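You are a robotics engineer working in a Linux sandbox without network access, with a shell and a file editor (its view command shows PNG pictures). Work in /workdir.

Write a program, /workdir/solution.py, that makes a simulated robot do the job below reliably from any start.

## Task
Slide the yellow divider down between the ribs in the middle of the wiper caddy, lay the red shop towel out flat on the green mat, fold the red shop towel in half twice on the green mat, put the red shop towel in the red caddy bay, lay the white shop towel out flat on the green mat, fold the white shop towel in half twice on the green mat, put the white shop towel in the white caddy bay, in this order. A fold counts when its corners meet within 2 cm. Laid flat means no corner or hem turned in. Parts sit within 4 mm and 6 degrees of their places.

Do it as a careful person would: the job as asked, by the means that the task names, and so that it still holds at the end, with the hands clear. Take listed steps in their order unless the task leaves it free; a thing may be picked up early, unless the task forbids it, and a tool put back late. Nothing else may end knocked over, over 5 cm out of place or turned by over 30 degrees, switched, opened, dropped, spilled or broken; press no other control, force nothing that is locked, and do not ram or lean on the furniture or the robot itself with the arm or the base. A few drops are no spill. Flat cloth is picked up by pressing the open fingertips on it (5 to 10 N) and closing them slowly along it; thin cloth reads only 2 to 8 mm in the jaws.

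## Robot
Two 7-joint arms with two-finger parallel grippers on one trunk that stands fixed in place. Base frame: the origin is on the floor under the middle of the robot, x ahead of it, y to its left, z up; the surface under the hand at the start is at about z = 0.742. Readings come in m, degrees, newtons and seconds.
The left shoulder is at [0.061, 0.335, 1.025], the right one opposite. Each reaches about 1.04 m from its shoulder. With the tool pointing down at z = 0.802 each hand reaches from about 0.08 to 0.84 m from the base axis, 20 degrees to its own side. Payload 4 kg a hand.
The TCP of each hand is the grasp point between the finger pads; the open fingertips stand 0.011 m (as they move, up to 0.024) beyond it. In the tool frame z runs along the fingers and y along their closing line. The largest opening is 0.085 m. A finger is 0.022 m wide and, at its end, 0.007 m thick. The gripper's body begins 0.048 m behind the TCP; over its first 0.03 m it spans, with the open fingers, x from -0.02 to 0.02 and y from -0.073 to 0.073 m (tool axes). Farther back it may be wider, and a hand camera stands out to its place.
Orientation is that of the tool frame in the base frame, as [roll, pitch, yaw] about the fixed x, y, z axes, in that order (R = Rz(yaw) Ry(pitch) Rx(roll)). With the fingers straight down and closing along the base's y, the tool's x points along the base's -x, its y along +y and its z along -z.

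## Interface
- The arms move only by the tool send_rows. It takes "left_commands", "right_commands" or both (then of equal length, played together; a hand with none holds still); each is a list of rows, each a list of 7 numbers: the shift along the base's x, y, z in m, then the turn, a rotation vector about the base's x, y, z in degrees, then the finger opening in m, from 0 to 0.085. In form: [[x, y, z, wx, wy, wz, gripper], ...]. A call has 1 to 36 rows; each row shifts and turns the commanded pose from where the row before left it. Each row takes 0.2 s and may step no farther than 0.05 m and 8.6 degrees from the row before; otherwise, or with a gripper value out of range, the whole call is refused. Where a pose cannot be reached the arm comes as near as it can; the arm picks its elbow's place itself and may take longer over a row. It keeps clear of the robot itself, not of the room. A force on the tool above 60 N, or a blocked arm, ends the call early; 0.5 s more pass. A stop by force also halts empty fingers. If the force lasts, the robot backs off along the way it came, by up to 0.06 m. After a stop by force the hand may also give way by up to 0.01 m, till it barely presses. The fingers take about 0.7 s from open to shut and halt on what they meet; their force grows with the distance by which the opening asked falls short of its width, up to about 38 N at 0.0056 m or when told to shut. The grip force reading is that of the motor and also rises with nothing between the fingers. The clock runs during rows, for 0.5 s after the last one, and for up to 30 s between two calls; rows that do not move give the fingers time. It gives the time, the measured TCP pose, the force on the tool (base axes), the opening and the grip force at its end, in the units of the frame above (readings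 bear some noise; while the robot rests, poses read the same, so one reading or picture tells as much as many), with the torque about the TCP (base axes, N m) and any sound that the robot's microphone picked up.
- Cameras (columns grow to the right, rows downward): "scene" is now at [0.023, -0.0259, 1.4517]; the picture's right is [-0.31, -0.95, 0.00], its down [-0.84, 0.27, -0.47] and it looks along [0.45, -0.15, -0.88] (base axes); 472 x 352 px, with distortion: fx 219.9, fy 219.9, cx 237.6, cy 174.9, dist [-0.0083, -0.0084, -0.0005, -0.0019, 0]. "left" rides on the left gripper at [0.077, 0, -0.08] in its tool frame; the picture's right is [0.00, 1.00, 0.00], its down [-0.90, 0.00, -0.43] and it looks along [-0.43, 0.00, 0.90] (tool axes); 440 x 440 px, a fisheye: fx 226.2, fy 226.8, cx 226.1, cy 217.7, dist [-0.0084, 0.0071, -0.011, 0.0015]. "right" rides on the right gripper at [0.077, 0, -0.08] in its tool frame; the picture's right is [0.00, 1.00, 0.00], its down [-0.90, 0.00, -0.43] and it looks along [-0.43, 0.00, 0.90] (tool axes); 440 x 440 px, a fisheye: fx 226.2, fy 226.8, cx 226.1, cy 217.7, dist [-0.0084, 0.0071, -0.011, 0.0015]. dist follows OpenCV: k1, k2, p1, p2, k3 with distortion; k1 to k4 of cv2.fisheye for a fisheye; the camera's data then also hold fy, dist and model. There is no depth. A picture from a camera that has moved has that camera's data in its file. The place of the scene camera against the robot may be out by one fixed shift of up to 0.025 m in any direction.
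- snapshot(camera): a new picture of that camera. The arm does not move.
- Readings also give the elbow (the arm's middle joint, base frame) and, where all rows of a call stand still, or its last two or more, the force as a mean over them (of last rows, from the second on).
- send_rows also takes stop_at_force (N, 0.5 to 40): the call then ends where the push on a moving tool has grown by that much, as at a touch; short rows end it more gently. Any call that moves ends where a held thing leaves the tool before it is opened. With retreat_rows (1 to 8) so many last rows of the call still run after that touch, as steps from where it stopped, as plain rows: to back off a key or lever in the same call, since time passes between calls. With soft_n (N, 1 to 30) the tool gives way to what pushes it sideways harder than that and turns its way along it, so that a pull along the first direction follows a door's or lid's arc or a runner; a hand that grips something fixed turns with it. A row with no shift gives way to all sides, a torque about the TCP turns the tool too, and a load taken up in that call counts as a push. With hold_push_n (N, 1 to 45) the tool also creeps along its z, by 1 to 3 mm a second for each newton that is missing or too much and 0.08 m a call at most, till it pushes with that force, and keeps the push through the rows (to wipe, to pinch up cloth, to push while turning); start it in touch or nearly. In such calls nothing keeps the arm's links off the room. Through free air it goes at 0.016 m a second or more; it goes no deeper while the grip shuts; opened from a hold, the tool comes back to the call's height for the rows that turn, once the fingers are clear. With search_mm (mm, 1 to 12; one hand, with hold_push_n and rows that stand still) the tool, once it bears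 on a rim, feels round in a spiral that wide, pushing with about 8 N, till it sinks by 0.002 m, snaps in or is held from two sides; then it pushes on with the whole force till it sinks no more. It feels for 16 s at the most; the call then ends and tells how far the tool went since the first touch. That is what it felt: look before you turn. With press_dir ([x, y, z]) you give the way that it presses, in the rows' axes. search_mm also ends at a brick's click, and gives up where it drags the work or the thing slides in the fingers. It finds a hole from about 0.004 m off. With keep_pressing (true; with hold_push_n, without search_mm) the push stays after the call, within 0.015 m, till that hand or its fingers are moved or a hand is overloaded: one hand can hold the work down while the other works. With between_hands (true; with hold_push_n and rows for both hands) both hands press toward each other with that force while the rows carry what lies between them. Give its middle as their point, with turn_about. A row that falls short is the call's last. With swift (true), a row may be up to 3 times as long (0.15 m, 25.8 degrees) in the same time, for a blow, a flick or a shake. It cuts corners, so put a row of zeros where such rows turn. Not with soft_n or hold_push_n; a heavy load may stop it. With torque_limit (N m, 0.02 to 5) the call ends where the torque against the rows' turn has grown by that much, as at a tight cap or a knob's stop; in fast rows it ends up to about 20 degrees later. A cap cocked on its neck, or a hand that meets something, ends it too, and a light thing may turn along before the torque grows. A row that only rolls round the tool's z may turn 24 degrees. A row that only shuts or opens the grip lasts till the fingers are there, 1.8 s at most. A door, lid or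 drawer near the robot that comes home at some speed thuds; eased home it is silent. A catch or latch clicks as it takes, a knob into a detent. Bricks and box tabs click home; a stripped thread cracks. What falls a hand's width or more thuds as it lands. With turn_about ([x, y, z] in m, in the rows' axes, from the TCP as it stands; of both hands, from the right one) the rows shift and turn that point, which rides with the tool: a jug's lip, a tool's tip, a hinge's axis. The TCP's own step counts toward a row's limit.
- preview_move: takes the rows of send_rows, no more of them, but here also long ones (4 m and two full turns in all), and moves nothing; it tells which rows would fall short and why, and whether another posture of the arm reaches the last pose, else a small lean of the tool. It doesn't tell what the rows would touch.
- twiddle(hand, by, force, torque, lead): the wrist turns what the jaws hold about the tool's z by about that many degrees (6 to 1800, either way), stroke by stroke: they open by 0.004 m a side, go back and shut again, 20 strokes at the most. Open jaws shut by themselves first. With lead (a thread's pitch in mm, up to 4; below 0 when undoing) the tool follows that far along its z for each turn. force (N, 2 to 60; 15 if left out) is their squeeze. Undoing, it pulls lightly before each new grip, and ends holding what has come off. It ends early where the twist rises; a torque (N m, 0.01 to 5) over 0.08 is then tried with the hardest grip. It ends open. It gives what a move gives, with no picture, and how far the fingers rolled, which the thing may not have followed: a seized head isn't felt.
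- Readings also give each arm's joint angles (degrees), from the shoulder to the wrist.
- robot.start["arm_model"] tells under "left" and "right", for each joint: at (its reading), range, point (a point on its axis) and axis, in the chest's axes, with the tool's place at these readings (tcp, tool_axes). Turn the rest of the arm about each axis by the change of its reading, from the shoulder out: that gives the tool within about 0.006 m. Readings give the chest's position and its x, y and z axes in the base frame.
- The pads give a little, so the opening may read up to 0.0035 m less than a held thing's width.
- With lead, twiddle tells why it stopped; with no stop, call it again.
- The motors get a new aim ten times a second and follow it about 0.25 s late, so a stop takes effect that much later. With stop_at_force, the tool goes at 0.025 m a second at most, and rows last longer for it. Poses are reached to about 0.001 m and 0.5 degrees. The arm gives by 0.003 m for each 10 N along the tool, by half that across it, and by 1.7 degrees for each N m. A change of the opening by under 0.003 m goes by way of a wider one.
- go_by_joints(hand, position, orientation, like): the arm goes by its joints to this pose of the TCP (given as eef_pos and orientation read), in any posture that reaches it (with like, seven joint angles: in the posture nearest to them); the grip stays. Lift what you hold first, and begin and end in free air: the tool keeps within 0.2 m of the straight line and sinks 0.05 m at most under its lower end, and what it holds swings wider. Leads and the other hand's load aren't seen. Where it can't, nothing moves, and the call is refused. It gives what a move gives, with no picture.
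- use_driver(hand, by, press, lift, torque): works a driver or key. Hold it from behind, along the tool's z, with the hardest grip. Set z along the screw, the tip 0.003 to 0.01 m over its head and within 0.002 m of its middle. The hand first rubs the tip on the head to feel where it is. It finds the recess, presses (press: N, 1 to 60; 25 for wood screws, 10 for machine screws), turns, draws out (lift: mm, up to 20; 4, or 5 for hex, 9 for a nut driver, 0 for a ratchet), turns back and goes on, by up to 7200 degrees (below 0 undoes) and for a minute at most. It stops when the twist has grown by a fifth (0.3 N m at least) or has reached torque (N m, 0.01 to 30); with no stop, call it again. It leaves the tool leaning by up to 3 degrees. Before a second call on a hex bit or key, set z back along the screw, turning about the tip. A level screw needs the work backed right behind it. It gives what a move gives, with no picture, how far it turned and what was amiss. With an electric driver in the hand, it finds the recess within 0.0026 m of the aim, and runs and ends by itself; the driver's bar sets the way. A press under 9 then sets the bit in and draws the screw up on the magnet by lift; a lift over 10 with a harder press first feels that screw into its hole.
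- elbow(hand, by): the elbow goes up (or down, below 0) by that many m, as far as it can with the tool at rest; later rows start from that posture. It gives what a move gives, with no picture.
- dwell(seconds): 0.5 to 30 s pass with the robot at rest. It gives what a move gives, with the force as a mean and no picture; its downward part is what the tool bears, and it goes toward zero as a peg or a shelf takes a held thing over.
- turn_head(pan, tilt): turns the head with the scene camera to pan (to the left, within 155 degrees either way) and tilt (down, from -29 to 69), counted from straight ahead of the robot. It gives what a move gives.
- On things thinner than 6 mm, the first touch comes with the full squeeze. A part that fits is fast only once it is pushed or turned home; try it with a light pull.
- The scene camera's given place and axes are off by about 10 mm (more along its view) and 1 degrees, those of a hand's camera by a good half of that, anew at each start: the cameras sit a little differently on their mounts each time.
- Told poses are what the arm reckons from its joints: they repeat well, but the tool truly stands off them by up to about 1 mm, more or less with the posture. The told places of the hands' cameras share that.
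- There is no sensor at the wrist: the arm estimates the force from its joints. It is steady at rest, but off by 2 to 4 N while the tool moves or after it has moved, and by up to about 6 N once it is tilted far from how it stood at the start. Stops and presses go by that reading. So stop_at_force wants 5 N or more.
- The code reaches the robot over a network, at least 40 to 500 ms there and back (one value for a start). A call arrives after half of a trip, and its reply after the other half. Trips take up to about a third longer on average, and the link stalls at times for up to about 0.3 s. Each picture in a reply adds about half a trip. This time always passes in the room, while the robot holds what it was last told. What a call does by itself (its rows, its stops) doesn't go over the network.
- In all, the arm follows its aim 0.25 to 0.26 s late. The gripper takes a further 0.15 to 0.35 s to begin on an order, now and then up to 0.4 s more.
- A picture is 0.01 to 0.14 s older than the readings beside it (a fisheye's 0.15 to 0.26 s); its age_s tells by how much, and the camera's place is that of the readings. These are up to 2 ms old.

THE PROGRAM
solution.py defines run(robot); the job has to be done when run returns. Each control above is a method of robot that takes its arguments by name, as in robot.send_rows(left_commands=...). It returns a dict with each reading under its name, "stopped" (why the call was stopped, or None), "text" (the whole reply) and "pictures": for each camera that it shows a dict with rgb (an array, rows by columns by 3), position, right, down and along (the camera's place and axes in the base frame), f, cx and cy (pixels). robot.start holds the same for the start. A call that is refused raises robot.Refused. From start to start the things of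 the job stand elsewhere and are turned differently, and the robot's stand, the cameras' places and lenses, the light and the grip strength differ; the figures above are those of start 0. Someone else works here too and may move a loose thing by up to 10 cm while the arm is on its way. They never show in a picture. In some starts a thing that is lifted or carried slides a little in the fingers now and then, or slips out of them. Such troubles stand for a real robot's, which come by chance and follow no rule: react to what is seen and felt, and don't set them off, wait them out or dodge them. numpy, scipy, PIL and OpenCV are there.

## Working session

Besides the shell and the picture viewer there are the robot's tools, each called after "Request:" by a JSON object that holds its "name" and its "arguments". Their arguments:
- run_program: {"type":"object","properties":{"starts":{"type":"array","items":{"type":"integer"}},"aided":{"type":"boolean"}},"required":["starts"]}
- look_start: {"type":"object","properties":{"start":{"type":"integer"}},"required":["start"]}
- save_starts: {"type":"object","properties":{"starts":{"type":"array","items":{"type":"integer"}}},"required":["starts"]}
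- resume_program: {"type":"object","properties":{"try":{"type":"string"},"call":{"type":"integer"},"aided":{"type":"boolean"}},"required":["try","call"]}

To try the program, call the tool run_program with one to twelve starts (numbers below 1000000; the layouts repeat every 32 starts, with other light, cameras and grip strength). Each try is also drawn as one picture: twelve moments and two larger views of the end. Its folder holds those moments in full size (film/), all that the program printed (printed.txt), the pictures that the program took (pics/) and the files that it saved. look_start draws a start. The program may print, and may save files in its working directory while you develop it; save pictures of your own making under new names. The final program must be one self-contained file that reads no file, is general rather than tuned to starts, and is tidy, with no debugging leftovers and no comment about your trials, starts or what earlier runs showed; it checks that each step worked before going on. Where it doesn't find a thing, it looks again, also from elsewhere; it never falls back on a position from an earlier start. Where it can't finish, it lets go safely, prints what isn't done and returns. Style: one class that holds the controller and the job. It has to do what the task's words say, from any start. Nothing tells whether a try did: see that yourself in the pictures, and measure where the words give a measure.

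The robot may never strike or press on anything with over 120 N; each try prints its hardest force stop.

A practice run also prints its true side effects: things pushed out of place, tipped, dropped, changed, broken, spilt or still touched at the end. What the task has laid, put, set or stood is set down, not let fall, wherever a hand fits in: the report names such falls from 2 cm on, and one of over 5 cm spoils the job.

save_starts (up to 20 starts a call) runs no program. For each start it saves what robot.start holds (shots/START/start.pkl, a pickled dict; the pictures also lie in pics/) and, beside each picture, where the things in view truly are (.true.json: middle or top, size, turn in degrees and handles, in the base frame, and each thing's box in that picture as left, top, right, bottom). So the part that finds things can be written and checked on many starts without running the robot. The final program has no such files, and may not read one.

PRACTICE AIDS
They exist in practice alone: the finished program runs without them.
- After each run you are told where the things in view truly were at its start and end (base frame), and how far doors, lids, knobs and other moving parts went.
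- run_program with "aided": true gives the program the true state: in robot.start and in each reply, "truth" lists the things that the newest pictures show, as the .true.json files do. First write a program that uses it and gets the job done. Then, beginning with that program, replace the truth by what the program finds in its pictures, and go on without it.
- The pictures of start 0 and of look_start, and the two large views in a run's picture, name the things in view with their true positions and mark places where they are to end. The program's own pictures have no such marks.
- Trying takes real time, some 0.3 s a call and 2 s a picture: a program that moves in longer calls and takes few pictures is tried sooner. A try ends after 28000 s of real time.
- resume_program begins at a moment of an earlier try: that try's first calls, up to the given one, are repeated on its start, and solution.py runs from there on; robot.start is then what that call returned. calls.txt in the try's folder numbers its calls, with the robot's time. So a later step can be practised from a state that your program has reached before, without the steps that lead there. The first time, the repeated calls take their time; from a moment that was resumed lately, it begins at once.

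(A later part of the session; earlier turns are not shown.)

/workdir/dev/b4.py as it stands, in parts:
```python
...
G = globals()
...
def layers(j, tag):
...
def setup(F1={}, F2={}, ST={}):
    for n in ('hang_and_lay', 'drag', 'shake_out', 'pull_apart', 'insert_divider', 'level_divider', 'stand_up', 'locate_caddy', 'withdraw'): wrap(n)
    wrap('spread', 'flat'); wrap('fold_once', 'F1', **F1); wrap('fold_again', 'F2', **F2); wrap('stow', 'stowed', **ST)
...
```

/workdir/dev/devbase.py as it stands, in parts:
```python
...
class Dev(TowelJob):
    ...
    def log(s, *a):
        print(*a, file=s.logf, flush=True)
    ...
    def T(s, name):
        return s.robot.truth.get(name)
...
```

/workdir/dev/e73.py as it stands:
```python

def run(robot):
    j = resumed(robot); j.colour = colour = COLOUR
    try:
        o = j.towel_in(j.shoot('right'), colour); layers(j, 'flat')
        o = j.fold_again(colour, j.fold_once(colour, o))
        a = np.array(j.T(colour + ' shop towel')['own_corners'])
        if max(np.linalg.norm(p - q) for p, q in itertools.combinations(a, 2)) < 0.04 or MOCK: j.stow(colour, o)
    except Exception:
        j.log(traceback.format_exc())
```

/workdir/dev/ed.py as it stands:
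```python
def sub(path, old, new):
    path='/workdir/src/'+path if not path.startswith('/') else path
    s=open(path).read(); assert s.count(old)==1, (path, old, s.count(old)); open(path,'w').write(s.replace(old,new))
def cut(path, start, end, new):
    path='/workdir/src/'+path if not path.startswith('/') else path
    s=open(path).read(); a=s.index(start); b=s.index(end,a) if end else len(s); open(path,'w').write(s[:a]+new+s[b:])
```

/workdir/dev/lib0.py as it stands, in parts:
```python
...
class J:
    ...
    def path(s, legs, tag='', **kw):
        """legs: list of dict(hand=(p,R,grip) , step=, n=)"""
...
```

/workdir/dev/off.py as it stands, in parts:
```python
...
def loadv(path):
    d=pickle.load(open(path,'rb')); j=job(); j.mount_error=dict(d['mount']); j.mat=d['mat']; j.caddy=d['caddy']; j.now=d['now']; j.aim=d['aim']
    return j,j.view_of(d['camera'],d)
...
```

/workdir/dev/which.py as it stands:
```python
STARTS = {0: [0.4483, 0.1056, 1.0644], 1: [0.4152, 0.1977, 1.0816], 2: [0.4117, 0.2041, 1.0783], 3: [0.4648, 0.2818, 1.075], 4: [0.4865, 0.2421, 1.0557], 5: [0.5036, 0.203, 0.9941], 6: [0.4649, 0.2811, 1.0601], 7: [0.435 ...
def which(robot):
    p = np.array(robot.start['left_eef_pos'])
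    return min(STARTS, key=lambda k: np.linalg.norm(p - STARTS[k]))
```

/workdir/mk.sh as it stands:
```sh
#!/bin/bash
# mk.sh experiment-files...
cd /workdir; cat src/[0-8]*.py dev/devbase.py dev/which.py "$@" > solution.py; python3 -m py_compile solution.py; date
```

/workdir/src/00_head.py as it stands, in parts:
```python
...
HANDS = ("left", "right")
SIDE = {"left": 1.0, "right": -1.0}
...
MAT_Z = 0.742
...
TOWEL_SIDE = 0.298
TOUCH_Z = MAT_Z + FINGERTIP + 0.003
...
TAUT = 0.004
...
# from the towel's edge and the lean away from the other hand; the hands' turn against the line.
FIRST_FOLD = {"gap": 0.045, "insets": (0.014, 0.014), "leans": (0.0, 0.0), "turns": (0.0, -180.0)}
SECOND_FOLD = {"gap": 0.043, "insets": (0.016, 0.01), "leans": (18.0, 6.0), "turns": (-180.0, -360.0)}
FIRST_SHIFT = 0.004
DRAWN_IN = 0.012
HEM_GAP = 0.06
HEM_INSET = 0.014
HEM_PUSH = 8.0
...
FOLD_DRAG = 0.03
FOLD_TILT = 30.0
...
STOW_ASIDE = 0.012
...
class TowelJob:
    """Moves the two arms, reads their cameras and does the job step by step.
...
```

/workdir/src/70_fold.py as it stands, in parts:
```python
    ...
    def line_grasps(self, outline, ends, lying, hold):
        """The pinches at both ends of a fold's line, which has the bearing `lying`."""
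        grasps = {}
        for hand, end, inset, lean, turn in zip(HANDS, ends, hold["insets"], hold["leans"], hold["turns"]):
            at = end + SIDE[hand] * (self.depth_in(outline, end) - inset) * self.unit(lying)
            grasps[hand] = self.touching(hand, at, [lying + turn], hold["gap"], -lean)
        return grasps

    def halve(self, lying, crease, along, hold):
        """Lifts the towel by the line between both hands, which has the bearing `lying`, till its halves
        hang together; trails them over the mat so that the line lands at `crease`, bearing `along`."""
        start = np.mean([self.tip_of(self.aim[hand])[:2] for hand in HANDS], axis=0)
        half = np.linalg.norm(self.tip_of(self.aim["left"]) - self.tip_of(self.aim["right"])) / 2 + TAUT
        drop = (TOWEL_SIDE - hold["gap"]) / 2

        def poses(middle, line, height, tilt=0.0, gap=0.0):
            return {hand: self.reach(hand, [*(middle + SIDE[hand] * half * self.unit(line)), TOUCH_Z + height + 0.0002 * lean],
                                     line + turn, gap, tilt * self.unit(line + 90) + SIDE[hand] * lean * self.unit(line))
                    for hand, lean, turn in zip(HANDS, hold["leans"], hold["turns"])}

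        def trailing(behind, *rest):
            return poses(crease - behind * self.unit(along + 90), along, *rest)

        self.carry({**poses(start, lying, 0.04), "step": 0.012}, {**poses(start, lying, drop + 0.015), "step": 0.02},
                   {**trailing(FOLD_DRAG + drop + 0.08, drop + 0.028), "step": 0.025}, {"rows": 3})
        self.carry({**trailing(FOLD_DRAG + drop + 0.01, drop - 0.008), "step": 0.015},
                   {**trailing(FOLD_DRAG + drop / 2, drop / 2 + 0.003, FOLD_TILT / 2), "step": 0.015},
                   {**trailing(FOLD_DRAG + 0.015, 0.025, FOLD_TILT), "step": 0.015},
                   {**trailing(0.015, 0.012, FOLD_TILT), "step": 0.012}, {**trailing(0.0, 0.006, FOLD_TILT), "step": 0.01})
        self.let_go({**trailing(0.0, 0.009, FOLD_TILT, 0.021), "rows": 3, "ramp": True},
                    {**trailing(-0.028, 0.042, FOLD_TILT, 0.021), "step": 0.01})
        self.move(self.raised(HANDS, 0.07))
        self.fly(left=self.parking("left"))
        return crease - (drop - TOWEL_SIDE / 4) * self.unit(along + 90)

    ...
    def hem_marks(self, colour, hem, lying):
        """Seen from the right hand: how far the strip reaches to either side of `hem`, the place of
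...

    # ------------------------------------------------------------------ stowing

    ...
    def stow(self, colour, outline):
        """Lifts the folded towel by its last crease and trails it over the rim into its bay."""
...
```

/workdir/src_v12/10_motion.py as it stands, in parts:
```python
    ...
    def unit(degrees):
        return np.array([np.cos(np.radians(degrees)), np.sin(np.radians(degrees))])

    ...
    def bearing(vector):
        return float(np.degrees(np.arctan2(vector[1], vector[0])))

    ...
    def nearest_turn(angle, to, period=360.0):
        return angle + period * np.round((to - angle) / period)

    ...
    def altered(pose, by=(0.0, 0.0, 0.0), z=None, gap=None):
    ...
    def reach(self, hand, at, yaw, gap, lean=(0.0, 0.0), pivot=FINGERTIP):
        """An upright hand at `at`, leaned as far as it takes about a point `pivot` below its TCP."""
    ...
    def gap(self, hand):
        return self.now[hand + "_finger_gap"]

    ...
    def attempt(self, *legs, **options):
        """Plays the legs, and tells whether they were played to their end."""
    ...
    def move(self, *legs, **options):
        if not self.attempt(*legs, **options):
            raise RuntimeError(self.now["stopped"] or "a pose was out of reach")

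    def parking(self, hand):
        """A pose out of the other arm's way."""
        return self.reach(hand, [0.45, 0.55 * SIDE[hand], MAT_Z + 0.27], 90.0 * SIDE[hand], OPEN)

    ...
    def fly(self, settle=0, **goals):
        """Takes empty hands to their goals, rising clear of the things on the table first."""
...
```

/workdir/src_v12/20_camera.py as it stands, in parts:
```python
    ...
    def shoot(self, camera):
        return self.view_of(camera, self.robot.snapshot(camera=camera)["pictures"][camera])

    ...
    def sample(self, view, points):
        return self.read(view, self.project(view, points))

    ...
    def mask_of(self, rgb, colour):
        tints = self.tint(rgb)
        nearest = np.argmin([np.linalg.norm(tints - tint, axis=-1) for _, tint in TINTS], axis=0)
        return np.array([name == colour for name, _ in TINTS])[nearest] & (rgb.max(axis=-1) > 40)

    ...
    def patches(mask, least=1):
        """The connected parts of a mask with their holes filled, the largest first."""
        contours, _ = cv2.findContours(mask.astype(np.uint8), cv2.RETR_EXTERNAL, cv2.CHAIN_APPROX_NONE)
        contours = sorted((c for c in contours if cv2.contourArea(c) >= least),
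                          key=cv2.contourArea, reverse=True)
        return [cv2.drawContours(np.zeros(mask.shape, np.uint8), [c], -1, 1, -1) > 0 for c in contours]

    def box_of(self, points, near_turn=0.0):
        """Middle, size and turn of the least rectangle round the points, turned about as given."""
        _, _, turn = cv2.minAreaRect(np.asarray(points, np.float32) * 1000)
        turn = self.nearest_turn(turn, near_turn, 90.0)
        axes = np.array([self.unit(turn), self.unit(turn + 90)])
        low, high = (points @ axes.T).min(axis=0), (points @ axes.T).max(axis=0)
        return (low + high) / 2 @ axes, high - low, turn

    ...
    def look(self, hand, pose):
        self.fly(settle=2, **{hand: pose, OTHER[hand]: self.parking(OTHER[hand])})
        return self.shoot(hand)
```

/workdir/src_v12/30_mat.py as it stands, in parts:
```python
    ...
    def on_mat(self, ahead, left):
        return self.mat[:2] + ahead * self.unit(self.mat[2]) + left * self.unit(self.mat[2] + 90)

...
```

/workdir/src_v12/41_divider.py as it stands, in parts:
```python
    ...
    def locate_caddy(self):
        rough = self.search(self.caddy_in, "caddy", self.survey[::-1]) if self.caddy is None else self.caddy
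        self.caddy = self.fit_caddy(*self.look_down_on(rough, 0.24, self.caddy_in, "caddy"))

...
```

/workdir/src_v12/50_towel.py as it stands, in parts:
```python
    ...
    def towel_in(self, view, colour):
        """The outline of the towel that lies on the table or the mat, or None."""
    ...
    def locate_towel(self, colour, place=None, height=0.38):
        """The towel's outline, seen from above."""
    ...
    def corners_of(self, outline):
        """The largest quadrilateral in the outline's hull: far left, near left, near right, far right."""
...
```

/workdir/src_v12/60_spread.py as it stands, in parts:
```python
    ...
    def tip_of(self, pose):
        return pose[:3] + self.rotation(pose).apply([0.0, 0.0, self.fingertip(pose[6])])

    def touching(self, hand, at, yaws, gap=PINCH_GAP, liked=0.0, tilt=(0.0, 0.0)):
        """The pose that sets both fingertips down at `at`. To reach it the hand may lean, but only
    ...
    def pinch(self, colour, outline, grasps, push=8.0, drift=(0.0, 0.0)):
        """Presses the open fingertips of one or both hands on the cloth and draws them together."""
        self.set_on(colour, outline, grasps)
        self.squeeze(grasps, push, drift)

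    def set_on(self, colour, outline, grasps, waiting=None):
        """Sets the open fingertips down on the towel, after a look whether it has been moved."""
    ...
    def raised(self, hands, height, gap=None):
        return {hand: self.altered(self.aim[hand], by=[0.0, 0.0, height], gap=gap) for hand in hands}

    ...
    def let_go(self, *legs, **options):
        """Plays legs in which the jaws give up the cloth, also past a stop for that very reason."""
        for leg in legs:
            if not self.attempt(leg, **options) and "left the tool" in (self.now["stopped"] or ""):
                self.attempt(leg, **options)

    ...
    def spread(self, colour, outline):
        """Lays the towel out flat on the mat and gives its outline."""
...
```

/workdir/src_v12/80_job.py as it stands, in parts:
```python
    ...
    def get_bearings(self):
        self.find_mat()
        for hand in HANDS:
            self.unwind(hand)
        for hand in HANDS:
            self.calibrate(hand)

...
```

```bash
cd /workdir && cp -r src src_v13 && python3 - <<'E'
import sys; sys.path.insert(0,'dev')
from ed import *
cut('70_fold.py','    def halve(','    # ------------------------------------------------------------------ stowing','''    def halve(self, lying, crease, along, hold, deeper=0.0):
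        """Lifts the towel by the line between both hands, which has the bearing `lying`, till its halves
        hang together; trails them over the mat so that the line lands at `crease`, bearing `along`.
        The right hand's pleat may be `deeper` than the left one's."""
        start = np.mean([self.tip_of(self.aim[hand])[:2] for hand in HANDS], axis=0)
        half = np.linalg.norm(self.tip_of(self.aim["left"]) - self.tip_of(self.aim["right"])) / 2 + TAUT
        pleat = hold["gap"] / 2 + deeper
        drop = TOWEL_SIDE / 2 - pleat

        def poses(middle, line, height, tilt=0.0, gap=0.0):
            ahead, (up, on) = self.unit(line + 90), deeper * self.unit(90 * tilt / FOLD_TILT)
            places = (np.r_[middle + half * self.unit(line) + on * ahead, up], np.r_[middle - half * self.unit(line), 0.0])
            return {hand: self.reach(hand, place + [0.0, 0.0, TOUCH_Z + height + 0.0002 * lean], line + turn, gap,
                                     (tilt if tilt else rise) * ahead + SIDE[hand] * lean * self.unit(line))
                    for hand, place, lean, turn, rise in zip(HANDS, places, hold["leans"], hold["turns"], hold["tilts"])}

        def trailing(behind, *rest):
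            return poses(crease - (behind + pleat) * self.unit(along + 90), along, *rest)

        self.attempt({**poses(start, lying, 0.04), "step": 0.012}, {**poses(start, lying, drop + 0.015), "step": 0.02})
        self.carry({**trailing(FOLD_DRAG + drop + 0.08, drop + 0.028), "step": 0.025}, {"rows": 3})
        self.carry({**trailing(FOLD_DRAG + drop + 0.01, drop - 0.008), "step": 0.015},
                   {**trailing(FOLD_DRAG + drop / 2, drop / 2 + 0.003, FOLD_TILT / 2), "step": 0.015},
                   {**trailing(FOLD_DRAG + 0.015, 0.025, FOLD_TILT), "step": 0.015},
                   {**trailing(0.015, 0.012, FOLD_TILT), "step": 0.012}, {**trailing(0.0, 0.006, FOLD_TILT), "step": 0.01})
        self.let_go({**trailing(0.0, 0.009, FOLD_TILT, 0.021), "rows": 3, "ramp": True},
                    {**trailing(-0.028 - 0.6 * deeper, 0.042 + 0.8 * deeper, FOLD_TILT, 0.021), "step": 0.01})
        self.move(self.raised(HANDS, 0.07))
        self.fly(left=self.parking("left"))
        return crease - TOWEL_SIDE / 4 * self.unit(along + 90)

    def fold_once(self, colour, outline):
        """Halves the flat towel into a strip that runs from left to right, hems away from the robot."""
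        far_left, near_left, near_right, far_right = self.corners_of(outline)
        crease = self.on_mat(np.clip(0.462 - self.mat[0], -0.142, 0.0), np.clip(-0.04 - self.mat[1], -0.02, 0.02))
        share = 0.5 + FIRST_SHIFT / TOWEL_SIDE
        ends = near_left + share * (far_left - near_left), near_right + share * (far_right - near_right)
        lying = self.bearing(ends[0] - ends[1])
        self.pinch(colour, outline, self.line_grasps(outline, ends, lying, FIRST_FOLD))
        return self.locate_towel(colour, self.halve(lying, crease, self.mat[2] + 90, FIRST_FOLD), 0.3)

    def middle_line(self, outline):
        """The middles of a strip's crease and of its hems, also where it lies askew."""
        middle, size, turn = self.box_of(outline, 180.0)
        axes = np.array([self.unit(turn), self.unit(turn + 90)])
        deep, sideways = axes @ (outline - middle).T
        edges = [(np.abs(deep) < 0.06) & (side * sideways > 0.1) for side in (1, -1)]
        line = np.mean([np.polyfit(deep[edge], sideways[edge], 1) for edge in edges], axis=0)
        return [middle + np.array([end, np.polyval(line, end)]) @ axes for end in (size[0] / 2, -size[0] / 2)]

    def hems_from_above(self, colour, near, lying):
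        """Seen from the right hand: the point midway between the strip's hem corners, as far in as the
        hems have gone back where the fingers will stand, and the distance of those corners."""
        sideways, deep = np.meshgrid(np.arange(-0.18, 0.18, 0.001), np.arange(-0.03, 0.07, 0.001))
        places = near + sideways[..., None] * self.unit(lying + 90) + deep[..., None] * self.unit(lying)
        rgb, _ = self.sample(self.shoot("right"), np.dstack([places, np.full(deep.shape, MAT_Z + 0.002)]))
        cloth = np.any([np.zeros(deep.shape), *self.patches(self.mask_of(rgb, colour), 500)], axis=0)
        if cloth.mean() < 0.2:
            raise RuntimeError(f"the {colour} towel's hems were not where they should be")
        corners = [places[cloth][np.argmax((side * sideways - 0.6 * deep)[cloth])] for side in (1, -1)]
        middle = np.mean(corners, axis=0) + HEM_SHIFT * self.unit(lying + 90)
        lying = self.bearing(self.tip_of(self.aim["left"])[:2] - middle)
        offsets = places[cloth] - middle
        back = max(np.min(offsets[np.abs(offsets @ self.unit(lying + 90) - side * HEM_GAP / 2) < 0.003] @ self.unit(lying), initial=0.04)
                   for side in (1, -1))
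        return middle + back * self.unit(lying), np.linalg.norm(corners[0] - corners[1])

    def fold_again(self, colour, outline):
        """Halves the strip into a square whose new crease faces the caddy. A flat lower layer would
        slip under the pinch at the hems, so a pull at the old crease first makes both layers buckle there."""
        crease = self.on_mat(np.clip(0.537 - self.mat[0], -0.08, 0.08), np.clip(-0.132 - self.mat[1], -0.152, 0.023))
        ends = self.middle_line(outline)
        hem, lying = ends[1], self.nearest_turn(self.bearing(ends[0] - ends[1]), 180.0)
        grasps = self.line_grasps(outline, ends, lying, SECOND_FOLD)
        hover = self.altered(grasps["right"], by=[0.0, 0.0, 0.05], gap=HEM_GAP)
        self.set_on(colour, outline, {"left": grasps["left"]}, {"right": hover})
        self.squeeze(["left"], 10.0)
        self.carry(*({"left": self.altered(self.aim["left"], by=[*(pull * self.unit(lying)), 0.006]), "step": 0.005}
                     for pull in (0.009, HEM_PULL)), {"rows": 1})
        for last in (False, True):
            hem, span = self.hems_from_above(colour, hem, lying)
            lying = self.nearest_turn(self.bearing(self.tip_of(self.aim["left"])[:2] - hem), 180.0)
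            grasp = self.touching("right", hem + HEM_INSET * self.unit(lying), [lying - 360], HEM_GAP, -SECOND_FOLD["leans"][1])
            self.move({"right": self.altered(grasp, by=[0.0, 0.0, 0.03])}, {"right": self.altered(grasp, by=[0.0, 0.0, 0.012])},
                      {"right": grasp, "step": 0.006})
            self.squeeze(["right"], HEM_PUSH)
            if last or self.gap("right") < JAMMED:
                break
            self.let_go({**self.raised(["right"], 0.004, 0.03), "rows": 2}, {"right": hover, "step": 0.02})
        deeper = (TOWEL_SIDE - span + HEM_GAP - SECOND_FOLD["gap"]) / 2
        return self.locate_towel(colour, self.halve(lying, crease, self.mat[2] + 180, SECOND_FOLD, deeper), 0.22)

''')
sub('00_head.py','"turns": (0.0, -180.0)}','"turns": (0.0, -180.0), "tilts": (0.0, 0.0)}')
sub('00_head.py','"turns": (-180.0, -360.0)}','"turns": (-180.0, -360.0), "tilts": (-8.0, 0.0)}')
sub('00_head.py','FIRST_SHIFT = 0.004\nDRAWN_IN = 0.012\n','FIRST_SHIFT = 0.002\nHEM_PULL = 0.018\nHEM_SHIFT = 0.002\nJAMMED = 0.005\n')
E
cat > dev/b7.py <<'E'

LIMIT = 190
def note(s, tag, cam='right'):
    s.shoot(cam); layers(s, tag)
def carry(s, *legs):
    who, up = [f.function for f in inspect.stack(0)[1:3]]
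    second = who == 'halve' and up == 'fold_again'
    if who == 'stow' and len(legs) == 3: note(s, 'taken')
    TowelJob.carry(s, *legs)
    if who == 'stow': note(s, {3: 'lifted', 2: 'hung'}.get(len(legs), 'in'))
    if second and len(legs) == 2: note(s, 'hanging')
Dev.carry = carry
def squeeze(s, *a, **k):
    TowelJob.squeeze(s, *a, **k)
    if inspect.stack(0)[1].function == 'fold_again' and 'right' in a[0]: note(s, 'pinched')
Dev.squeeze = squeeze
def hems_from_above(s, *a):
    r = TowelJob.hems_from_above(s, *a); layers(s, 'hems%s %.0f' % ((1000 * r[0]).round().astype(int), 1000 * r[1])); return r
Dev.hems_from_above = hems_from_above
setup()
def run(robot):
    j = Dev(robot); k = BATCH.index(which(robot)) if which(robot) in BATCH else 0; colour = j.colour = 'red'
    picked = {name: v[(k // every) % len(v)] for name, (every, v) in VARY.items()}; G.update(picked); j.log('   VAR', picked)
    try:
        j.get_bearings(); j.locate_caddy()
        o = j.spread(colour, j.locate_towel(colour))
        for step in (j.fold_once, j.fold_again):
            o = step(colour, o)
        a = np.array(j.T(colour + ' shop towel')['own_corners'])
        if max(np.linalg.norm(p - q) for p, q in itertools.combinations(a, 2)) < 0.06: j.stow(colour, o)
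    except Exception:
        j.log(traceback.format_exc())
E
cat > dev/var.py <<'E'
BATCH = [0,1,2,3,6,7,9,14,15,18,21,23]
VARY = dict(HEM_GAP=(1, [0.05, 0.085]), STOW_ASIDE=(2, [0.012, 0.028]))
E
cat > /tmp/t.py <<'E'
import sys; sys.path.insert(0,'/workdir/dev')
from off import *
for d in sorted(glob.glob('runs/086_*')):
    fs=sorted(glob.glob(d+'/v*hem_marks.pkl'))
    if d.endswith('start7'): fs=fs[:2]
    n=int(fs[0].split('/')[-1][1:5])
    f=[f for f in sorted(glob.glob(d+'/v*look.pkl')) if int(f.split('/')[-1][1:5])<n][-1]
    j,v=loadv(f); o=j.towel_in(v,'red'); ends=j.middle_line(o)
    a=np.array(v['truth']['red shop towel']['own_corners']); lying=j.nearest_turn(j.bearing(ends[0]-ends[1]),180)
    j,v=loadv(fs[-1]); j.shoot=lambda c:v
    h,span=j.hems_from_above('red',ends[1],lying)
    b=np.array(v['truth']['red shop towel']['own_corners'])
    print(d[9:],(1000*np.array(ends)).round().tolist(),'%.1f'%lying,(1000*a.mean(axis=0)[:2]).round(),'|',(1000*h).round(),round(1000*span),(1000*b.mean(axis=0)[:2]).round())
E
python3 /tmp/t.py; echo "MOCK=True" > /tmp/m.py; ./mk.sh dev/state.py dev/b4.py dev/b7.py dev/e73.py dev/args.py /tmp/m.py && python3 dev/mock.py runs/070_start1/v0078* | tail -30 | cut -c1-220
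```

```text
start0 [[462.0, -124.0], [625.0, -109.0]] 185.2 [ 617. -111.] | [ 596. -101.] 290 [ 588. -106.]
start1 [[468.0, -72.0], [622.0, -65.0]] 182.6 [610. -66.] | [585. -65.] 287 [583. -66.]
start14 [[467.0, -16.0], [618.0, -1.0]] 185.6 [610.  -2.] | [588.  -2.] 274 [586.  -2.]
start15 [[468.0, -123.0], [624.0, -109.0]] 185.1 [ 614. -111.] | [ 596. -106.] 287 [ 588. -107.]
start18 [[469.0, -166.0], [622.0, -160.0]] 182.2 [ 613. -160.] | [ 588. -159.] 278 [ 590. -157.]
start2 [[467.0, -46.0], [629.0, -32.0]] 185.0 [615. -37.] | [602. -30.] 274 [596. -36.]
start21 [[471.0, -73.0], [623.0, -63.0]] 183.7 [613. -67.] | [578. -71.] 269 [589. -74.]
start23 [[468.0, -173.0], [622.0, -162.0]] 184.3 [ 615. -162.] | [ 589. -157.] 291 [ 574. -157.]
start3 [[468.0, -39.0], [626.0, -32.0]] 182.7 [616. -30.] | [607. -31.] 294 [587. -27.]
start6 [[470.0, -14.0], [624.0, -6.0]] 182.8 [615.  -8.] | [592.  -4.] 289 [578.  -6.]
start7 [[472.0, -71.0], [623.0, -58.0]] 185.0 [615. -59.] | [603. -60.] 280 [589. -60.]
start9 [[469.0, -41.0], [626.0, -34.0]] 182.6 [618. -33.] | [594. -34.] 281 [597. -31.]
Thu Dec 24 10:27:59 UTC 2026
11
mock time 97
```

```bash
cd /workdir && cat dev/mock.py | head -50; ls -t log.txt /tmp/mock*/log.txt 2>/dev/null | head -2
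```

```text
"""Smoke test: python3 dev/mock.py view.pkl  (plays solution.py against a robot that follows its rows and always shows that picture)"""
import sys, pickle, os, copy, numpy as np
from scipy.spatial.transform import Rotation as R
v = pickle.load(open(sys.argv[1], 'rb'))
class Mock:
    class Refused(Exception): pass
    def __init__(s):
        s.now = copy.deepcopy(v['now']); s.now.update(text='', stopped=None, truth=list(v['truth'].values())); s.start = s.reply()
    def reply(s, **k): return dict(copy.deepcopy(s.now), **k)
    def send_rows(s, **k):
        for h in ('left', 'right'):
            rows = k.get(h + '_commands', [])
            assert len(rows) <= 36
            for r in rows:
                assert np.linalg.norm(r[:3]) <= 0.05 and np.linalg.norm(r[3:6]) <= 8.6 and 0 <= r[6] <= 0.085, r
                s.now[h + '_eef_pos'] = list(np.add(s.now[h + '_eef_pos'], r[:3]))
                s.now[h + '_orientation'] = list((R.from_rotvec(r[3:6], degrees=True) * R.from_euler('xyz', s.now[h + '_orientation'], degrees=True)).as_euler('xyz', degrees=True))
                s.now[h + '_finger_gap'] = max(r[6], 0.003); s.now[h + '_grasp_force'] = 30.0 if r[6] < 0.004 else 0.0
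        s.now['t'] += 0.5 + 0.2 * max(len(k.get(h + '_commands', [])) for h in ('left', 'right'))
        return s.reply()
    def snapshot(s, camera): return s.reply(pictures={camera: {k: v[k] for k in ('rgb', 'position', 'right', 'down', 'along', 'f', 'fy', 'cx', 'cy', 'dist', 'model')}})
    def dwell(s, **k): return s.reply()
    def go_by_joints(s, hand, position, orientation, like):
        s.now[hand + '_eef_pos'], s.now[hand + '_orientation'] = position, orientation
        return s.reply()
ns = {}; src = open('/workdir/solution.py').read(); os.makedirs('/tmp/mock', exist_ok=True); os.chdir('/tmp/mock')
exec(compile(src, 'solution.py', 'exec'), ns)
m = Mock(); ns['run'](m); print('mock time', round(m.now['t'] - v['now']['t']))
if os.path.exists('log.txt'): os.system("grep -A12 Traceback log.txt | cut -c1-160; grep -c PHASE log.txt; rm -f *")
```

```bash
cd /workdir && ./mk.sh dev/b4.py dev/b7.py dev/var.py
```

```text
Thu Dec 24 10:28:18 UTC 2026
```

Request:
{"name": "run_program", "arguments": {"starts": [0,1,2,3,6,7,9,14,15,18,21,23], "aided": true}}

```text
start 0: the program ran to its end; ended at 207 s after 85 calls; force stops 0; side effects: shop wiper is still touched; picture: runs/087_start0/film.png
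truly, at the start (base frame, m): yellow divider middle [0.709, -0.208, 0.774], turned -84.0 degrees; red shop towel middle [0.43, 0.181, 0.754], its own corners [[0.352, 0.239, 0.746], [0.381, 0.156, 0.766], [0.532, 0.128, 0.741], [0.481, 0.27, 0.741]], 28% lying open; green mat top [0.483, -0.14, 0.742], turned -90.0 degrees; red caddy bay top [0.62, -0.475, 0.744], turned -90.0 degrees; white shop towel middle [0.657, 0.178, 0.751], its own corners [[0.567, 0.087, 0.741], [0.718, 0.078, 0.741], [0.767, 0.245, 0.741], [0.629, 0.257, 0.759]], 33% lying open; white caddy bay top [0.42, -0.475, 0.744], turned -90.0 degrees; wiper caddy middle [0.52, -0.475, 0.762], turned -90.0 degrees; divider rest middle [0.709, -0.208, 0.751], turned -84.0 degrees
truly, at the end (base frame, m): yellow divider middle [0.709, -0.208, 0.774], turned -84.0 degrees; red shop towel middle [0.513, -0.117, 0.746], its own corners [[0.568, 0.037, 0.743], [0.592, -0.252, 0.743], [0.587, -0.256, 0.744], [0.564, 0.026, 0.745]], 46% lying open; green mat top [0.483, -0.14, 0.742], turned -90.0 degrees; red caddy bay top [0.62, -0.475, 0.744], turned -90.0 degrees; white shop towel middle [0.656, 0.175, 0.751], its own corners [[0.587, 0.059, 0.743], [0.718, 0.078, 0.741], [0.767, 0.245, 0.741], [0.627, 0.25, 0.76]], 36% lying open; divider rest middle [0.709, -0.208, 0.751], turned -84.0 degrees; wiper caddy middle [0.52, -0.475, 0.762], turned -90.0 degrees

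start 1: the program ran to its end; ended at 272 s after 112 calls; force stops 0; side effects: none; picture: runs/087_start1/film.png
truly, at the start (base frame, m): yellow divider middle [0.764, -0.128, 0.774], turned -91.0 degrees; red shop towel middle [0.404, 0.232, 0.754], its own corners [[0.333, 0.3, 0.747], [0.352, 0.215, 0.766], [0.497, 0.167, 0.741], [0.465, 0.313, 0.741]], 27% lying open; green mat top [0.483, -0.09, 0.742], turned -90.0 degrees; red caddy bay top [0.62, -0.425, 0.744], turned -90.0 degrees; white shop towel middle [0.653, 0.291, 0.751], its own corners [[0.562, 0.201, 0.741], [0.713, 0.191, 0.741], [0.751, 0.347, 0.741], [0.627, 0.369, 0.76]], 33% lying open; white caddy bay top [0.42, -0.425, 0.744], turned -90.0 degrees; wiper caddy middle [0.52, -0.425, 0.762], turned -90.0 degrees; divider rest middle [0.764, -0.128, 0.751], turned -91.0 degrees
truly, at the end (base frame, m): yellow divider middle [0.764, -0.128, 0.774], turned -91.0 degrees; red shop towel middle [0.505, -0.034, 0.749], its own corners [[0.503, 0.081, 0.743], [0.461, 0.074, 0.743], [0.6, 0.023, 0.743], [0.61, 0.023, 0.748]], 38% lying open; green mat top [0.483, -0.09, 0.742], turned -90.0 degrees; red caddy bay top [0.62, -0.425, 0.744], turned -90.0 degrees; white shop towel middle [0.653, 0.291, 0.751], its own corners [[0.562, 0.201, 0.741], [0.713, 0.191, 0.741], [0.751, 0.347, 0.741], [0.627, 0.369, 0.76]], 33% lying open; white caddy bay top [0.42, -0.425, 0.744], turned -90.0 degrees; divider rest middle [0.764, -0.128, 0.751], turned -91.0 degrees; wiper caddy middle [0.52, -0.425, 0.762], turned -90.0 degrees

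start 2: the program ran to its end; ended at 278 s after 116 calls; force stops 0; side effects: none; picture: runs/087_start2/film.png
truly, at the start (base frame, m): yellow divider middle [0.848, -0.038, 0.774], turned -89.0 degrees; red shop towel middle [0.525, 0.362, 0.754], its own corners [[0.45, 0.425, 0.747], [0.475, 0.34, 0.766], [0.622, 0.301, 0.741], [0.58, 0.447, 0.741]], 27% lying open; green mat top [0.583, -0.04, 0.742], turned -90.0 degrees; red caddy bay top [0.72, -0.375, 0.744], turned -90.0 degrees; white shop towel middle [0.758, 0.326, 0.751], its own corners [[0.697, 0.214, 0.742], [0.844, 0.247, 0.741], [0.828, 0.402, 0.74], [0.708, 0.394, 0.759]], 33% lying open; white caddy bay top [0.52, -0.375, 0.744], turned -90.0 degrees; wiper caddy middle [0.62, -0.375, 0.762], turned -90.0 degrees
truly, at the end (base frame, m): yellow divider middle [0.848, -0.038, 0.774], turned -89.0 degrees; red shop towel middle [0.731, -0.38, 0.75], its own corners [[0.815, -0.317, 0.759], [0.799, -0.314, 0.746], [0.797, -0.318, 0.745], [0.815, -0.33, 0.757]], 27% lying open; green mat top [0.583, -0.04, 0.742], turned -90.0 degrees; red caddy bay top [0.72, -0.375, 0.744], turned -90.0 degrees; white shop towel middle [0.757, 0.325, 0.751], its own corners [[0.705, 0.203, 0.741], [0.844, 0.247, 0.741], [0.828, 0.402, 0.74], [0.702, 0.392, 0.761]], 34% lying open; white caddy bay top [0.52, -0.375, 0.744], turned -90.0 degrees; wiper caddy middle [0.62, -0.375, 0.762], turned -90.0 degrees; divider rest middle [0.848, -0.038, 0.751], turned -89.0 degrees

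start 3: the program ran to its end; ended at 281 s after 99 calls; force stops 0; side effects: none; picture: runs/087_start3/film.png
truly, at the start (base frame, m): yellow divider middle [0.84, -0.081, 0.774], turned -69.0 degrees; red shop towel middle [0.538, 0.328, 0.754], its own corners [[0.468, 0.396, 0.746], [0.486, 0.31, 0.767], [0.632, 0.263, 0.741], [0.599, 0.41, 0.741]], 27% lying open; green mat top [0.583, -0.04, 0.742], turned -90.0 degrees; red caddy bay top [0.72, -0.375, 0.744], turned -90.0 degrees; white shop towel middle [0.779, 0.315, 0.751], its own corners [[0.72, 0.202, 0.741], [0.866, 0.238, 0.741], [0.857, 0.402, 0.741], [0.728, 0.383, 0.76]], 33% lying open; white caddy bay top [0.52, -0.375, 0.744], turned -90.0 degrees; wiper caddy middle [0.62, -0.375, 0.762], turned -90.0 degrees
truly, at the end (base frame, m): yellow divider middle [0.84, -0.081, 0.774], turned -69.0 degrees; red shop towel middle [0.538, -0.055, 0.751], its own corners [[0.612, 0.032, 0.743], [0.54, 0.033, 0.743], [0.589, 0.004, 0.743], [0.599, 0.034, 0.746]], 25% lying open; green mat top [0.583, -0.04, 0.742], turned -90.0 degrees; red caddy bay top [0.72, -0.375, 0.744], turned -90.0 degrees; white shop towel middle [0.779, 0.315, 0.751], its own corners [[0.721, 0.2, 0.741], [0.866, 0.238, 0.741], [0.857, 0.402, 0.741], [0.728, 0.383, 0.76]], 33% lying open; white caddy bay top [0.52, -0.375, 0.744], turned -90.0 degrees; wiper caddy middle [0.62, -0.375, 0.762], turned -90.0 degrees; divider rest middle [0.84, -0.081, 0.751], turned -69.0 degrees

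start 6: the program ran to its end; ended at 330 s after 121 calls; force stops 0; side effects: none; picture: runs/087_start6/film.png
truly, at the start (base frame, m): yellow divider middle [0.821, -0.046, 0.774], turned -90.0 degrees; red shop towel middle [0.474, 0.388, 0.754], its own corners [[0.406, 0.459, 0.746], [0.421, 0.371, 0.767], [0.564, 0.318, 0.741], [0.539, 0.466, 0.741]], 28% lying open; green mat top [0.582, 0.01, 0.742], turned -90.0 degrees; red caddy bay top [0.72, -0.325, 0.744], turned -90.0 degrees; white shop towel middle [0.75, 0.337, 0.751], its own corners [[0.651, 0.256, 0.742], [0.799, 0.232, 0.741], [0.852, 0.384, 0.741], [0.729, 0.419, 0.759]], 33% lying open; white caddy bay top [0.52, -0.325, 0.744], turned -90.0 degrees
truly, at the end (base frame, m): yellow divider middle [0.821, -0.046, 0.774], turned -90.0 degrees; red shop towel middle [0.726, -0.334, 0.75], its own corners [[0.804, -0.255, 0.745], [0.797, -0.262, 0.745], [0.804, -0.286, 0.745], [0.803, -0.27, 0.749]], 26% lying open; green mat top [0.582, 0.01, 0.742], turned -90.0 degrees; red caddy bay top [0.72, -0.325, 0.744], turned -90.0 degrees; white shop towel middle [0.75, 0.337, 0.751], its own corners [[0.651, 0.256, 0.742], [0.799, 0.232, 0.741], [0.852, 0.384, 0.741], [0.729, 0.419, 0.759]], 33% lying open; white caddy bay top [0.52, -0.325, 0.744], turned -90.0 degrees; wiper caddy middle [0.62, -0.325, 0.762], turned -90.0 degrees; divider rest middle [0.821, -0.046, 0.751], turned -90.0 degrees

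start 7: the program ran to its end; ended at 325 s after 111 calls; force stops 0; side effects: none; picture: runs/087_start7/film.png
truly, at the start (base frame, m): yellow divider middle [0.864, -0.214, 0.774], turned -97.0 degrees; red shop towel middle [0.503, 0.275, 0.754], its own corners [[0.449, 0.359, 0.749], [0.448, 0.271, 0.767], [0.577, 0.189, 0.741], [0.581, 0.339, 0.741]], 27% lying open; green mat top [0.583, -0.09, 0.742], turned -90.0 degrees; red caddy bay top [0.72, -0.425, 0.744], turned -90.0 degrees; white shop towel middle [0.78, 0.276, 0.751], its own corners [[0.687, 0.188, 0.741], [0.837, 0.175, 0.741], [0.879, 0.331, 0.741], [0.754, 0.355, 0.759]], 33% lying open; white caddy bay top [0.52, -0.425, 0.744], turned -90.0 degrees; wiper caddy middle [0.62, -0.425, 0.762], turned -90.0 degrees
truly, at the end (base frame, m): yellow divider middle [0.864, -0.214, 0.774], turned -97.0 degrees; red shop towel middle [0.712, -0.441, 0.75], its own corners [[0.77, -0.345, 0.745], [0.779, -0.377, 0.747], [0.779, -0.376, 0.746], [0.768, -0.359, 0.747]], 26% lying open; green mat top [0.583, -0.09, 0.742], turned -90.0 degrees; red caddy bay top [0.72, -0.425, 0.744], turned -90.0 degrees; white shop towel middle [0.78, 0.276, 0.751], its own corners [[0.687, 0.188, 0.741], [0.837, 0.175, 0.741], [0.879, 0.331, 0.741], [0.754, 0.355, 0.759]], 33% lying open; white caddy bay top [0.52, -0.425, 0.744], turned -90.0 degrees; wiper caddy middle [0.62, -0.425, 0.762], turned -90.0 degrees; divider rest middle [0.864, -0.214, 0.751], turned -97.0 degrees

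start 9: the program ran to its end; ended at 242 s after 85 calls; force stops 0; side effects: shop wiper is still touched; picture: runs/087_start9/film.png
truly, at the start (base frame, m): yellow divider middle [0.777, -0.09, 0.774], turned -87.0 degrees; red shop towel middle [0.486, 0.334, 0.754], its own corners [[0.401, 0.383, 0.747], [0.44, 0.304, 0.767], [0.593, 0.293, 0.741], [0.527, 0.427, 0.741]], 27% lying open; green mat top [0.533, -0.04, 0.742], turned -90.0 degrees; red caddy bay top [0.67, -0.375, 0.744], turned -90.0 degrees; white shop towel middle [0.725, 0.263, 0.751], its own corners [[0.642, 0.167, 0.741], [0.793, 0.169, 0.741], [0.83, 0.339, 0.741], [0.692, 0.339, 0.76]], 33% lying open; white caddy bay top [0.47, -0.375, 0.744], turned -90.0 degrees; wiper caddy middle [0.57, -0.375, 0.762], turned -90.0 degrees
truly, at the end (base frame, m): yellow divider middle [0.777, -0.09, 0.774], turned -87.0 degrees; red shop towel middle [0.513, -0.034, 0.746], its own corners [[0.559, 0.124, 0.743], [0.602, -0.162, 0.743], [0.593, -0.165, 0.744], [0.557, 0.111, 0.745]], 47% lying open; green mat top [0.533, -0.04, 0.742], turned -90.0 degrees; red caddy bay top [0.67, -0.375, 0.744], turned -90.0 degrees; white shop towel middle [0.725, 0.263, 0.751], its own corners [[0.646, 0.161, 0.741], [0.793, 0.169, 0.741], [0.83, 0.339, 0.741], [0.692, 0.339, 0.76]], 33% lying open; white caddy bay top [0.47, -0.375, 0.744], turned -90.0 degrees; divider rest middle [0.777, -0.09, 0.751], turned -87.0 degrees; wiper caddy middle [0.57, -0.375, 0.762], turned -90.0 degrees

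start 14: the program ran to its end; ended at 213 s after 81 calls; force stops 0; side effects: none; picture: runs/087_start14/film.png
truly, at the start (base frame, m): yellow divider middle [0.775, 0.025, 0.774], turned -104.0 degrees; red shop towel middle [0.444, 0.368, 0.754], its own corners [[0.36, 0.42, 0.747], [0.397, 0.34, 0.767], [0.549, 0.323, 0.741], [0.487, 0.46, 0.741]], 27% lying open; green mat top [0.533, 0.01, 0.742], turned -90.0 degrees; red caddy bay top [0.67, -0.325, 0.744], turned -90.0 degrees; white shop towel middle [0.734, 0.416, 0.751], its own corners [[0.71, 0.291, 0.741], [0.84, 0.365, 0.741], [0.785, 0.519, 0.741], [0.665, 0.467, 0.76]], 34% lying open; white caddy bay top [0.47, -0.325, 0.744], turned -90.0 degrees; wiper caddy middle [0.57, -0.325, 0.762], turned -90.0 degrees
truly, at the end (base frame, m): yellow divider middle [0.775, 0.025, 0.774], turned -104.0 degrees; red shop towel middle [0.592, 0.043, 0.747], its own corners [[0.567, 0.139, 0.743], [0.464, -0.001, 0.747], [0.637, -0.154, 0.753], [0.496, 0.085, 0.743]], 44% lying open; green mat top [0.533, 0.01, 0.742], turned -90.0 degrees; red caddy bay top [0.67, -0.325, 0.744], turned -90.0 degrees; white shop towel middle [0.734, 0.416, 0.751], its own corners [[0.71, 0.291, 0.741], [0.84, 0.365, 0.741], [0.785, 0.519, 0.741], [0.665, 0.467, 0.76]], 34% lying open; white caddy bay top [0.47, -0.325, 0.744], turned -90.0 degrees; divider rest middle [0.775, 0.025, 0.751], turned -104.0 degrees; wiper caddy middle [0.57, -0.325, 0.762], turned -90.0 degrees
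Spreading the red towel again: a pinch caught nothing
Spreading the red towel again: a pinch caught nothing

start 15: the program ran to its end; ended at 249 s after 105 calls; force stops 0; side effects: none; picture: runs/087_start15/film.png
truly, at the start (base frame, m): yellow divider middle [0.788, -0.224, 0.774], turned -115.0 degrees; red shop towel middle [0.486, 0.179, 0.754], its own corners [[0.413, 0.244, 0.747], [0.435, 0.159, 0.767], [0.582, 0.117, 0.741], [0.544, 0.263, 0.741]], 27% lying open; green mat top [0.533, -0.14, 0.742], turned -90.0 degrees; red caddy bay top [0.67, -0.475, 0.744], turned -90.0 degrees; white shop towel middle [0.759, 0.221, 0.751], its own corners [[0.714, 0.101, 0.742], [0.855, 0.154, 0.741], [0.826, 0.315, 0.741], [0.701, 0.283, 0.76]], 34% lying open; white caddy bay top [0.47, -0.475, 0.744], turned -90.0 degrees; wiper caddy middle [0.57, -0.475, 0.762], turned -90.0 degrees; divider rest middle [0.788, -0.224, 0.751], turned -115.0 degrees
truly, at the end (base frame, m): yellow divider middle [0.788, -0.224, 0.774], turned -115.0 degrees; red shop towel middle [0.674, -0.489, 0.751], its own corners [[0.756, -0.414, 0.745], [0.723, -0.426, 0.745], [0.755, -0.431, 0.745], [0.765, -0.458, 0.749]], 27% lying open; green mat top [0.533, -0.14, 0.742], turned -90.0 degrees; red caddy bay top [0.67, -0.475, 0.744], turned -90.0 degrees; white shop towel middle [0.759, 0.221, 0.751], its own corners [[0.714, 0.101, 0.742], [0.855, 0.154, 0.741], [0.826, 0.315, 0.741], [0.701, 0.283, 0.76]], 34% lying open; white caddy bay top [0.47, -0.475, 0.744], turned -90.0 degrees; wiper caddy middle [0.57, -0.475, 0.762], turned -90.0 degrees; divider rest middle [0.788, -0.224, 0.751], turned -115.0 degrees

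start 18: the program ran to its end; ended at 315 s after 124 calls; force stops 0; side effects: none; picture: runs/087_start18/film.png
truly, at the start (base frame, m): yellow divider middle [0.799, -0.27, 0.774], turned -96.0 degrees; red shop towel middle [0.477, 0.166, 0.754], its own corners [[0.423, 0.249, 0.747], [0.422, 0.16, 0.767], [0.553, 0.081, 0.741], [0.555, 0.232, 0.741]], 27% lying open; green mat top [0.533, -0.19, 0.742], turned -90.0 degrees; red caddy bay top [0.67, -0.525, 0.744], turned -90.0 degrees; white shop towel middle [0.716, 0.172, 0.751], its own corners [[0.666, 0.054, 0.742], [0.808, 0.1, 0.741], [0.796, 0.272, 0.741], [0.66, 0.238, 0.759]], 33% lying open; white caddy bay top [0.47, -0.525, 0.744], turned -90.0 degrees; wiper caddy middle [0.57, -0.525, 0.762], turned -90.0 degrees
truly, at the end (base frame, m): yellow divider middle [0.799, -0.27, 0.774], turned -96.0 degrees; red shop towel middle [0.67, -0.508, 0.759], its own corners [[0.663, -0.385, 0.783], [0.668, -0.396, 0.786], [0.751, -0.474, 0.746], [0.71, -0.456, 0.771]], 29% lying open; green mat top [0.533, -0.19, 0.742], turned -90.0 degrees; red caddy bay top [0.67, -0.525, 0.744], turned -90.0 degrees; white shop towel middle [0.716, 0.172, 0.751], its own corners [[0.666, 0.054, 0.742], [0.808, 0.1, 0.741], [0.796, 0.272, 0.741], [0.66, 0.238, 0.759]], 33% lying open; white caddy bay top [0.47, -0.525, 0.744], turned -90.0 degrees; wiper caddy middle [0.57, -0.525, 0.762], turned -90.0 degrees; divider rest middle [0.799, -0.27, 0.751], turned -96.0 degrees

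start 21: the program ran to its end; ended at 360 s after 134 calls; force stops 0; side effects: none; picture: runs/087_start21/film.png
truly, at the start (base frame, m): yellow divider middle [0.859, -0.176, 0.774], turned -70.0 degrees; red shop towel middle [0.545, 0.285, 0.754], its own corners [[0.467, 0.346, 0.747], [0.496, 0.262, 0.766], [0.645, 0.229, 0.741], [0.597, 0.372, 0.741]], 27% lying open; green mat top [0.583, -0.09, 0.742], turned -90.0 degrees; red caddy bay top [0.72, -0.425, 0.744], turned -90.0 degrees; white shop towel middle [0.793, 0.301, 0.751], its own corners [[0.719, 0.197, 0.741], [0.869, 0.212, 0.741], [0.881, 0.373, 0.741], [0.754, 0.377, 0.758]], 33% lying open; white caddy bay top [0.52, -0.425, 0.744], turned -90.0 degrees; wiper caddy middle [0.62, -0.425, 0.762], turned -90.0 degrees
truly, at the end (base frame, m): yellow divider middle [0.859, -0.176, 0.774], turned -70.0 degrees; red shop towel middle [0.725, -0.389, 0.759], its own corners [[0.719, -0.255, 0.743], [0.681, -0.287, 0.743], [0.816, -0.374, 0.758], [0.783, -0.379, 0.752]], 31% lying open; green mat top [0.583, -0.09, 0.742], turned -90.0 degrees; red caddy bay top [0.72, -0.425, 0.744], turned -90.0 degrees; white shop towel middle [0.793, 0.301, 0.751], its own corners [[0.719, 0.197, 0.741], [0.869, 0.212, 0.741], [0.881, 0.373, 0.741], [0.754, 0.377, 0.758]], 33% lying open; white caddy bay top [0.52, -0.425, 0.744], turned -90.0 degrees; wiper caddy middle [0.62, -0.425, 0.762], turned -90.0 degrees; divider rest middle [0.859, -0.176, 0.751], turned -70.0 degrees

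start 23: the program ran to its end; ended at 311 s after 118 calls; force stops 0; side effects: none; picture: runs/087_start23/film.png
truly, at the start (base frame, m): yellow divider middle [0.757, -0.262, 0.774], turned -88.0 degrees; red shop towel middle [0.445, 0.104, 0.754], its own corners [[0.377, 0.175, 0.748], [0.392, 0.089, 0.767], [0.535, 0.034, 0.741], [0.509, 0.183, 0.741]], 27% lying open; green mat top [0.483, -0.19, 0.742], turned -90.0 degrees; red caddy bay top [0.62, -0.525, 0.744], turned -90.0 degrees; white shop towel middle [0.675, 0.201, 0.751], its own corners [[0.592, 0.104, 0.741], [0.742, 0.106, 0.741], [0.775, 0.268, 0.741], [0.641, 0.278, 0.76]], 33% lying open; white caddy bay top [0.42, -0.525, 0.744], turned -90.0 degrees; wiper caddy middle [0.52, -0.525, 0.762], turned -90.0 degrees; divider rest middle [0.757, -0.262, 0.751], turned -88.0 degrees
truly, at the end (base frame, m): yellow divider middle [0.757, -0.262, 0.774], turned -88.0 degrees; red shop towel middle [0.617, -0.5, 0.761], its own corners [[0.61, -0.369, 0.743], [0.595, -0.402, 0.767], [0.697, -0.473, 0.745], [0.68, -0.481, 0.756]], 32% lying open; green mat top [0.483, -0.19, 0.742], turned -90.0 degrees; red caddy bay top [0.62, -0.525, 0.744], turned -90.0 degrees; white shop towel middle [0.675, 0.201, 0.751], its own corners [[0.602, 0.092, 0.741], [0.742, 0.106, 0.741], [0.775, 0.268, 0.741], [0.641, 0.278, 0.76]], 34% lying open; white caddy bay top [0.42, -0.525, 0.744], turned -90.0 degrees; wiper caddy middle [0.52, -0.525, 0.762], turned -90.0 degrees; divider rest middle [0.757, -0.262, 0.751], turned -88.0 degrees
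```

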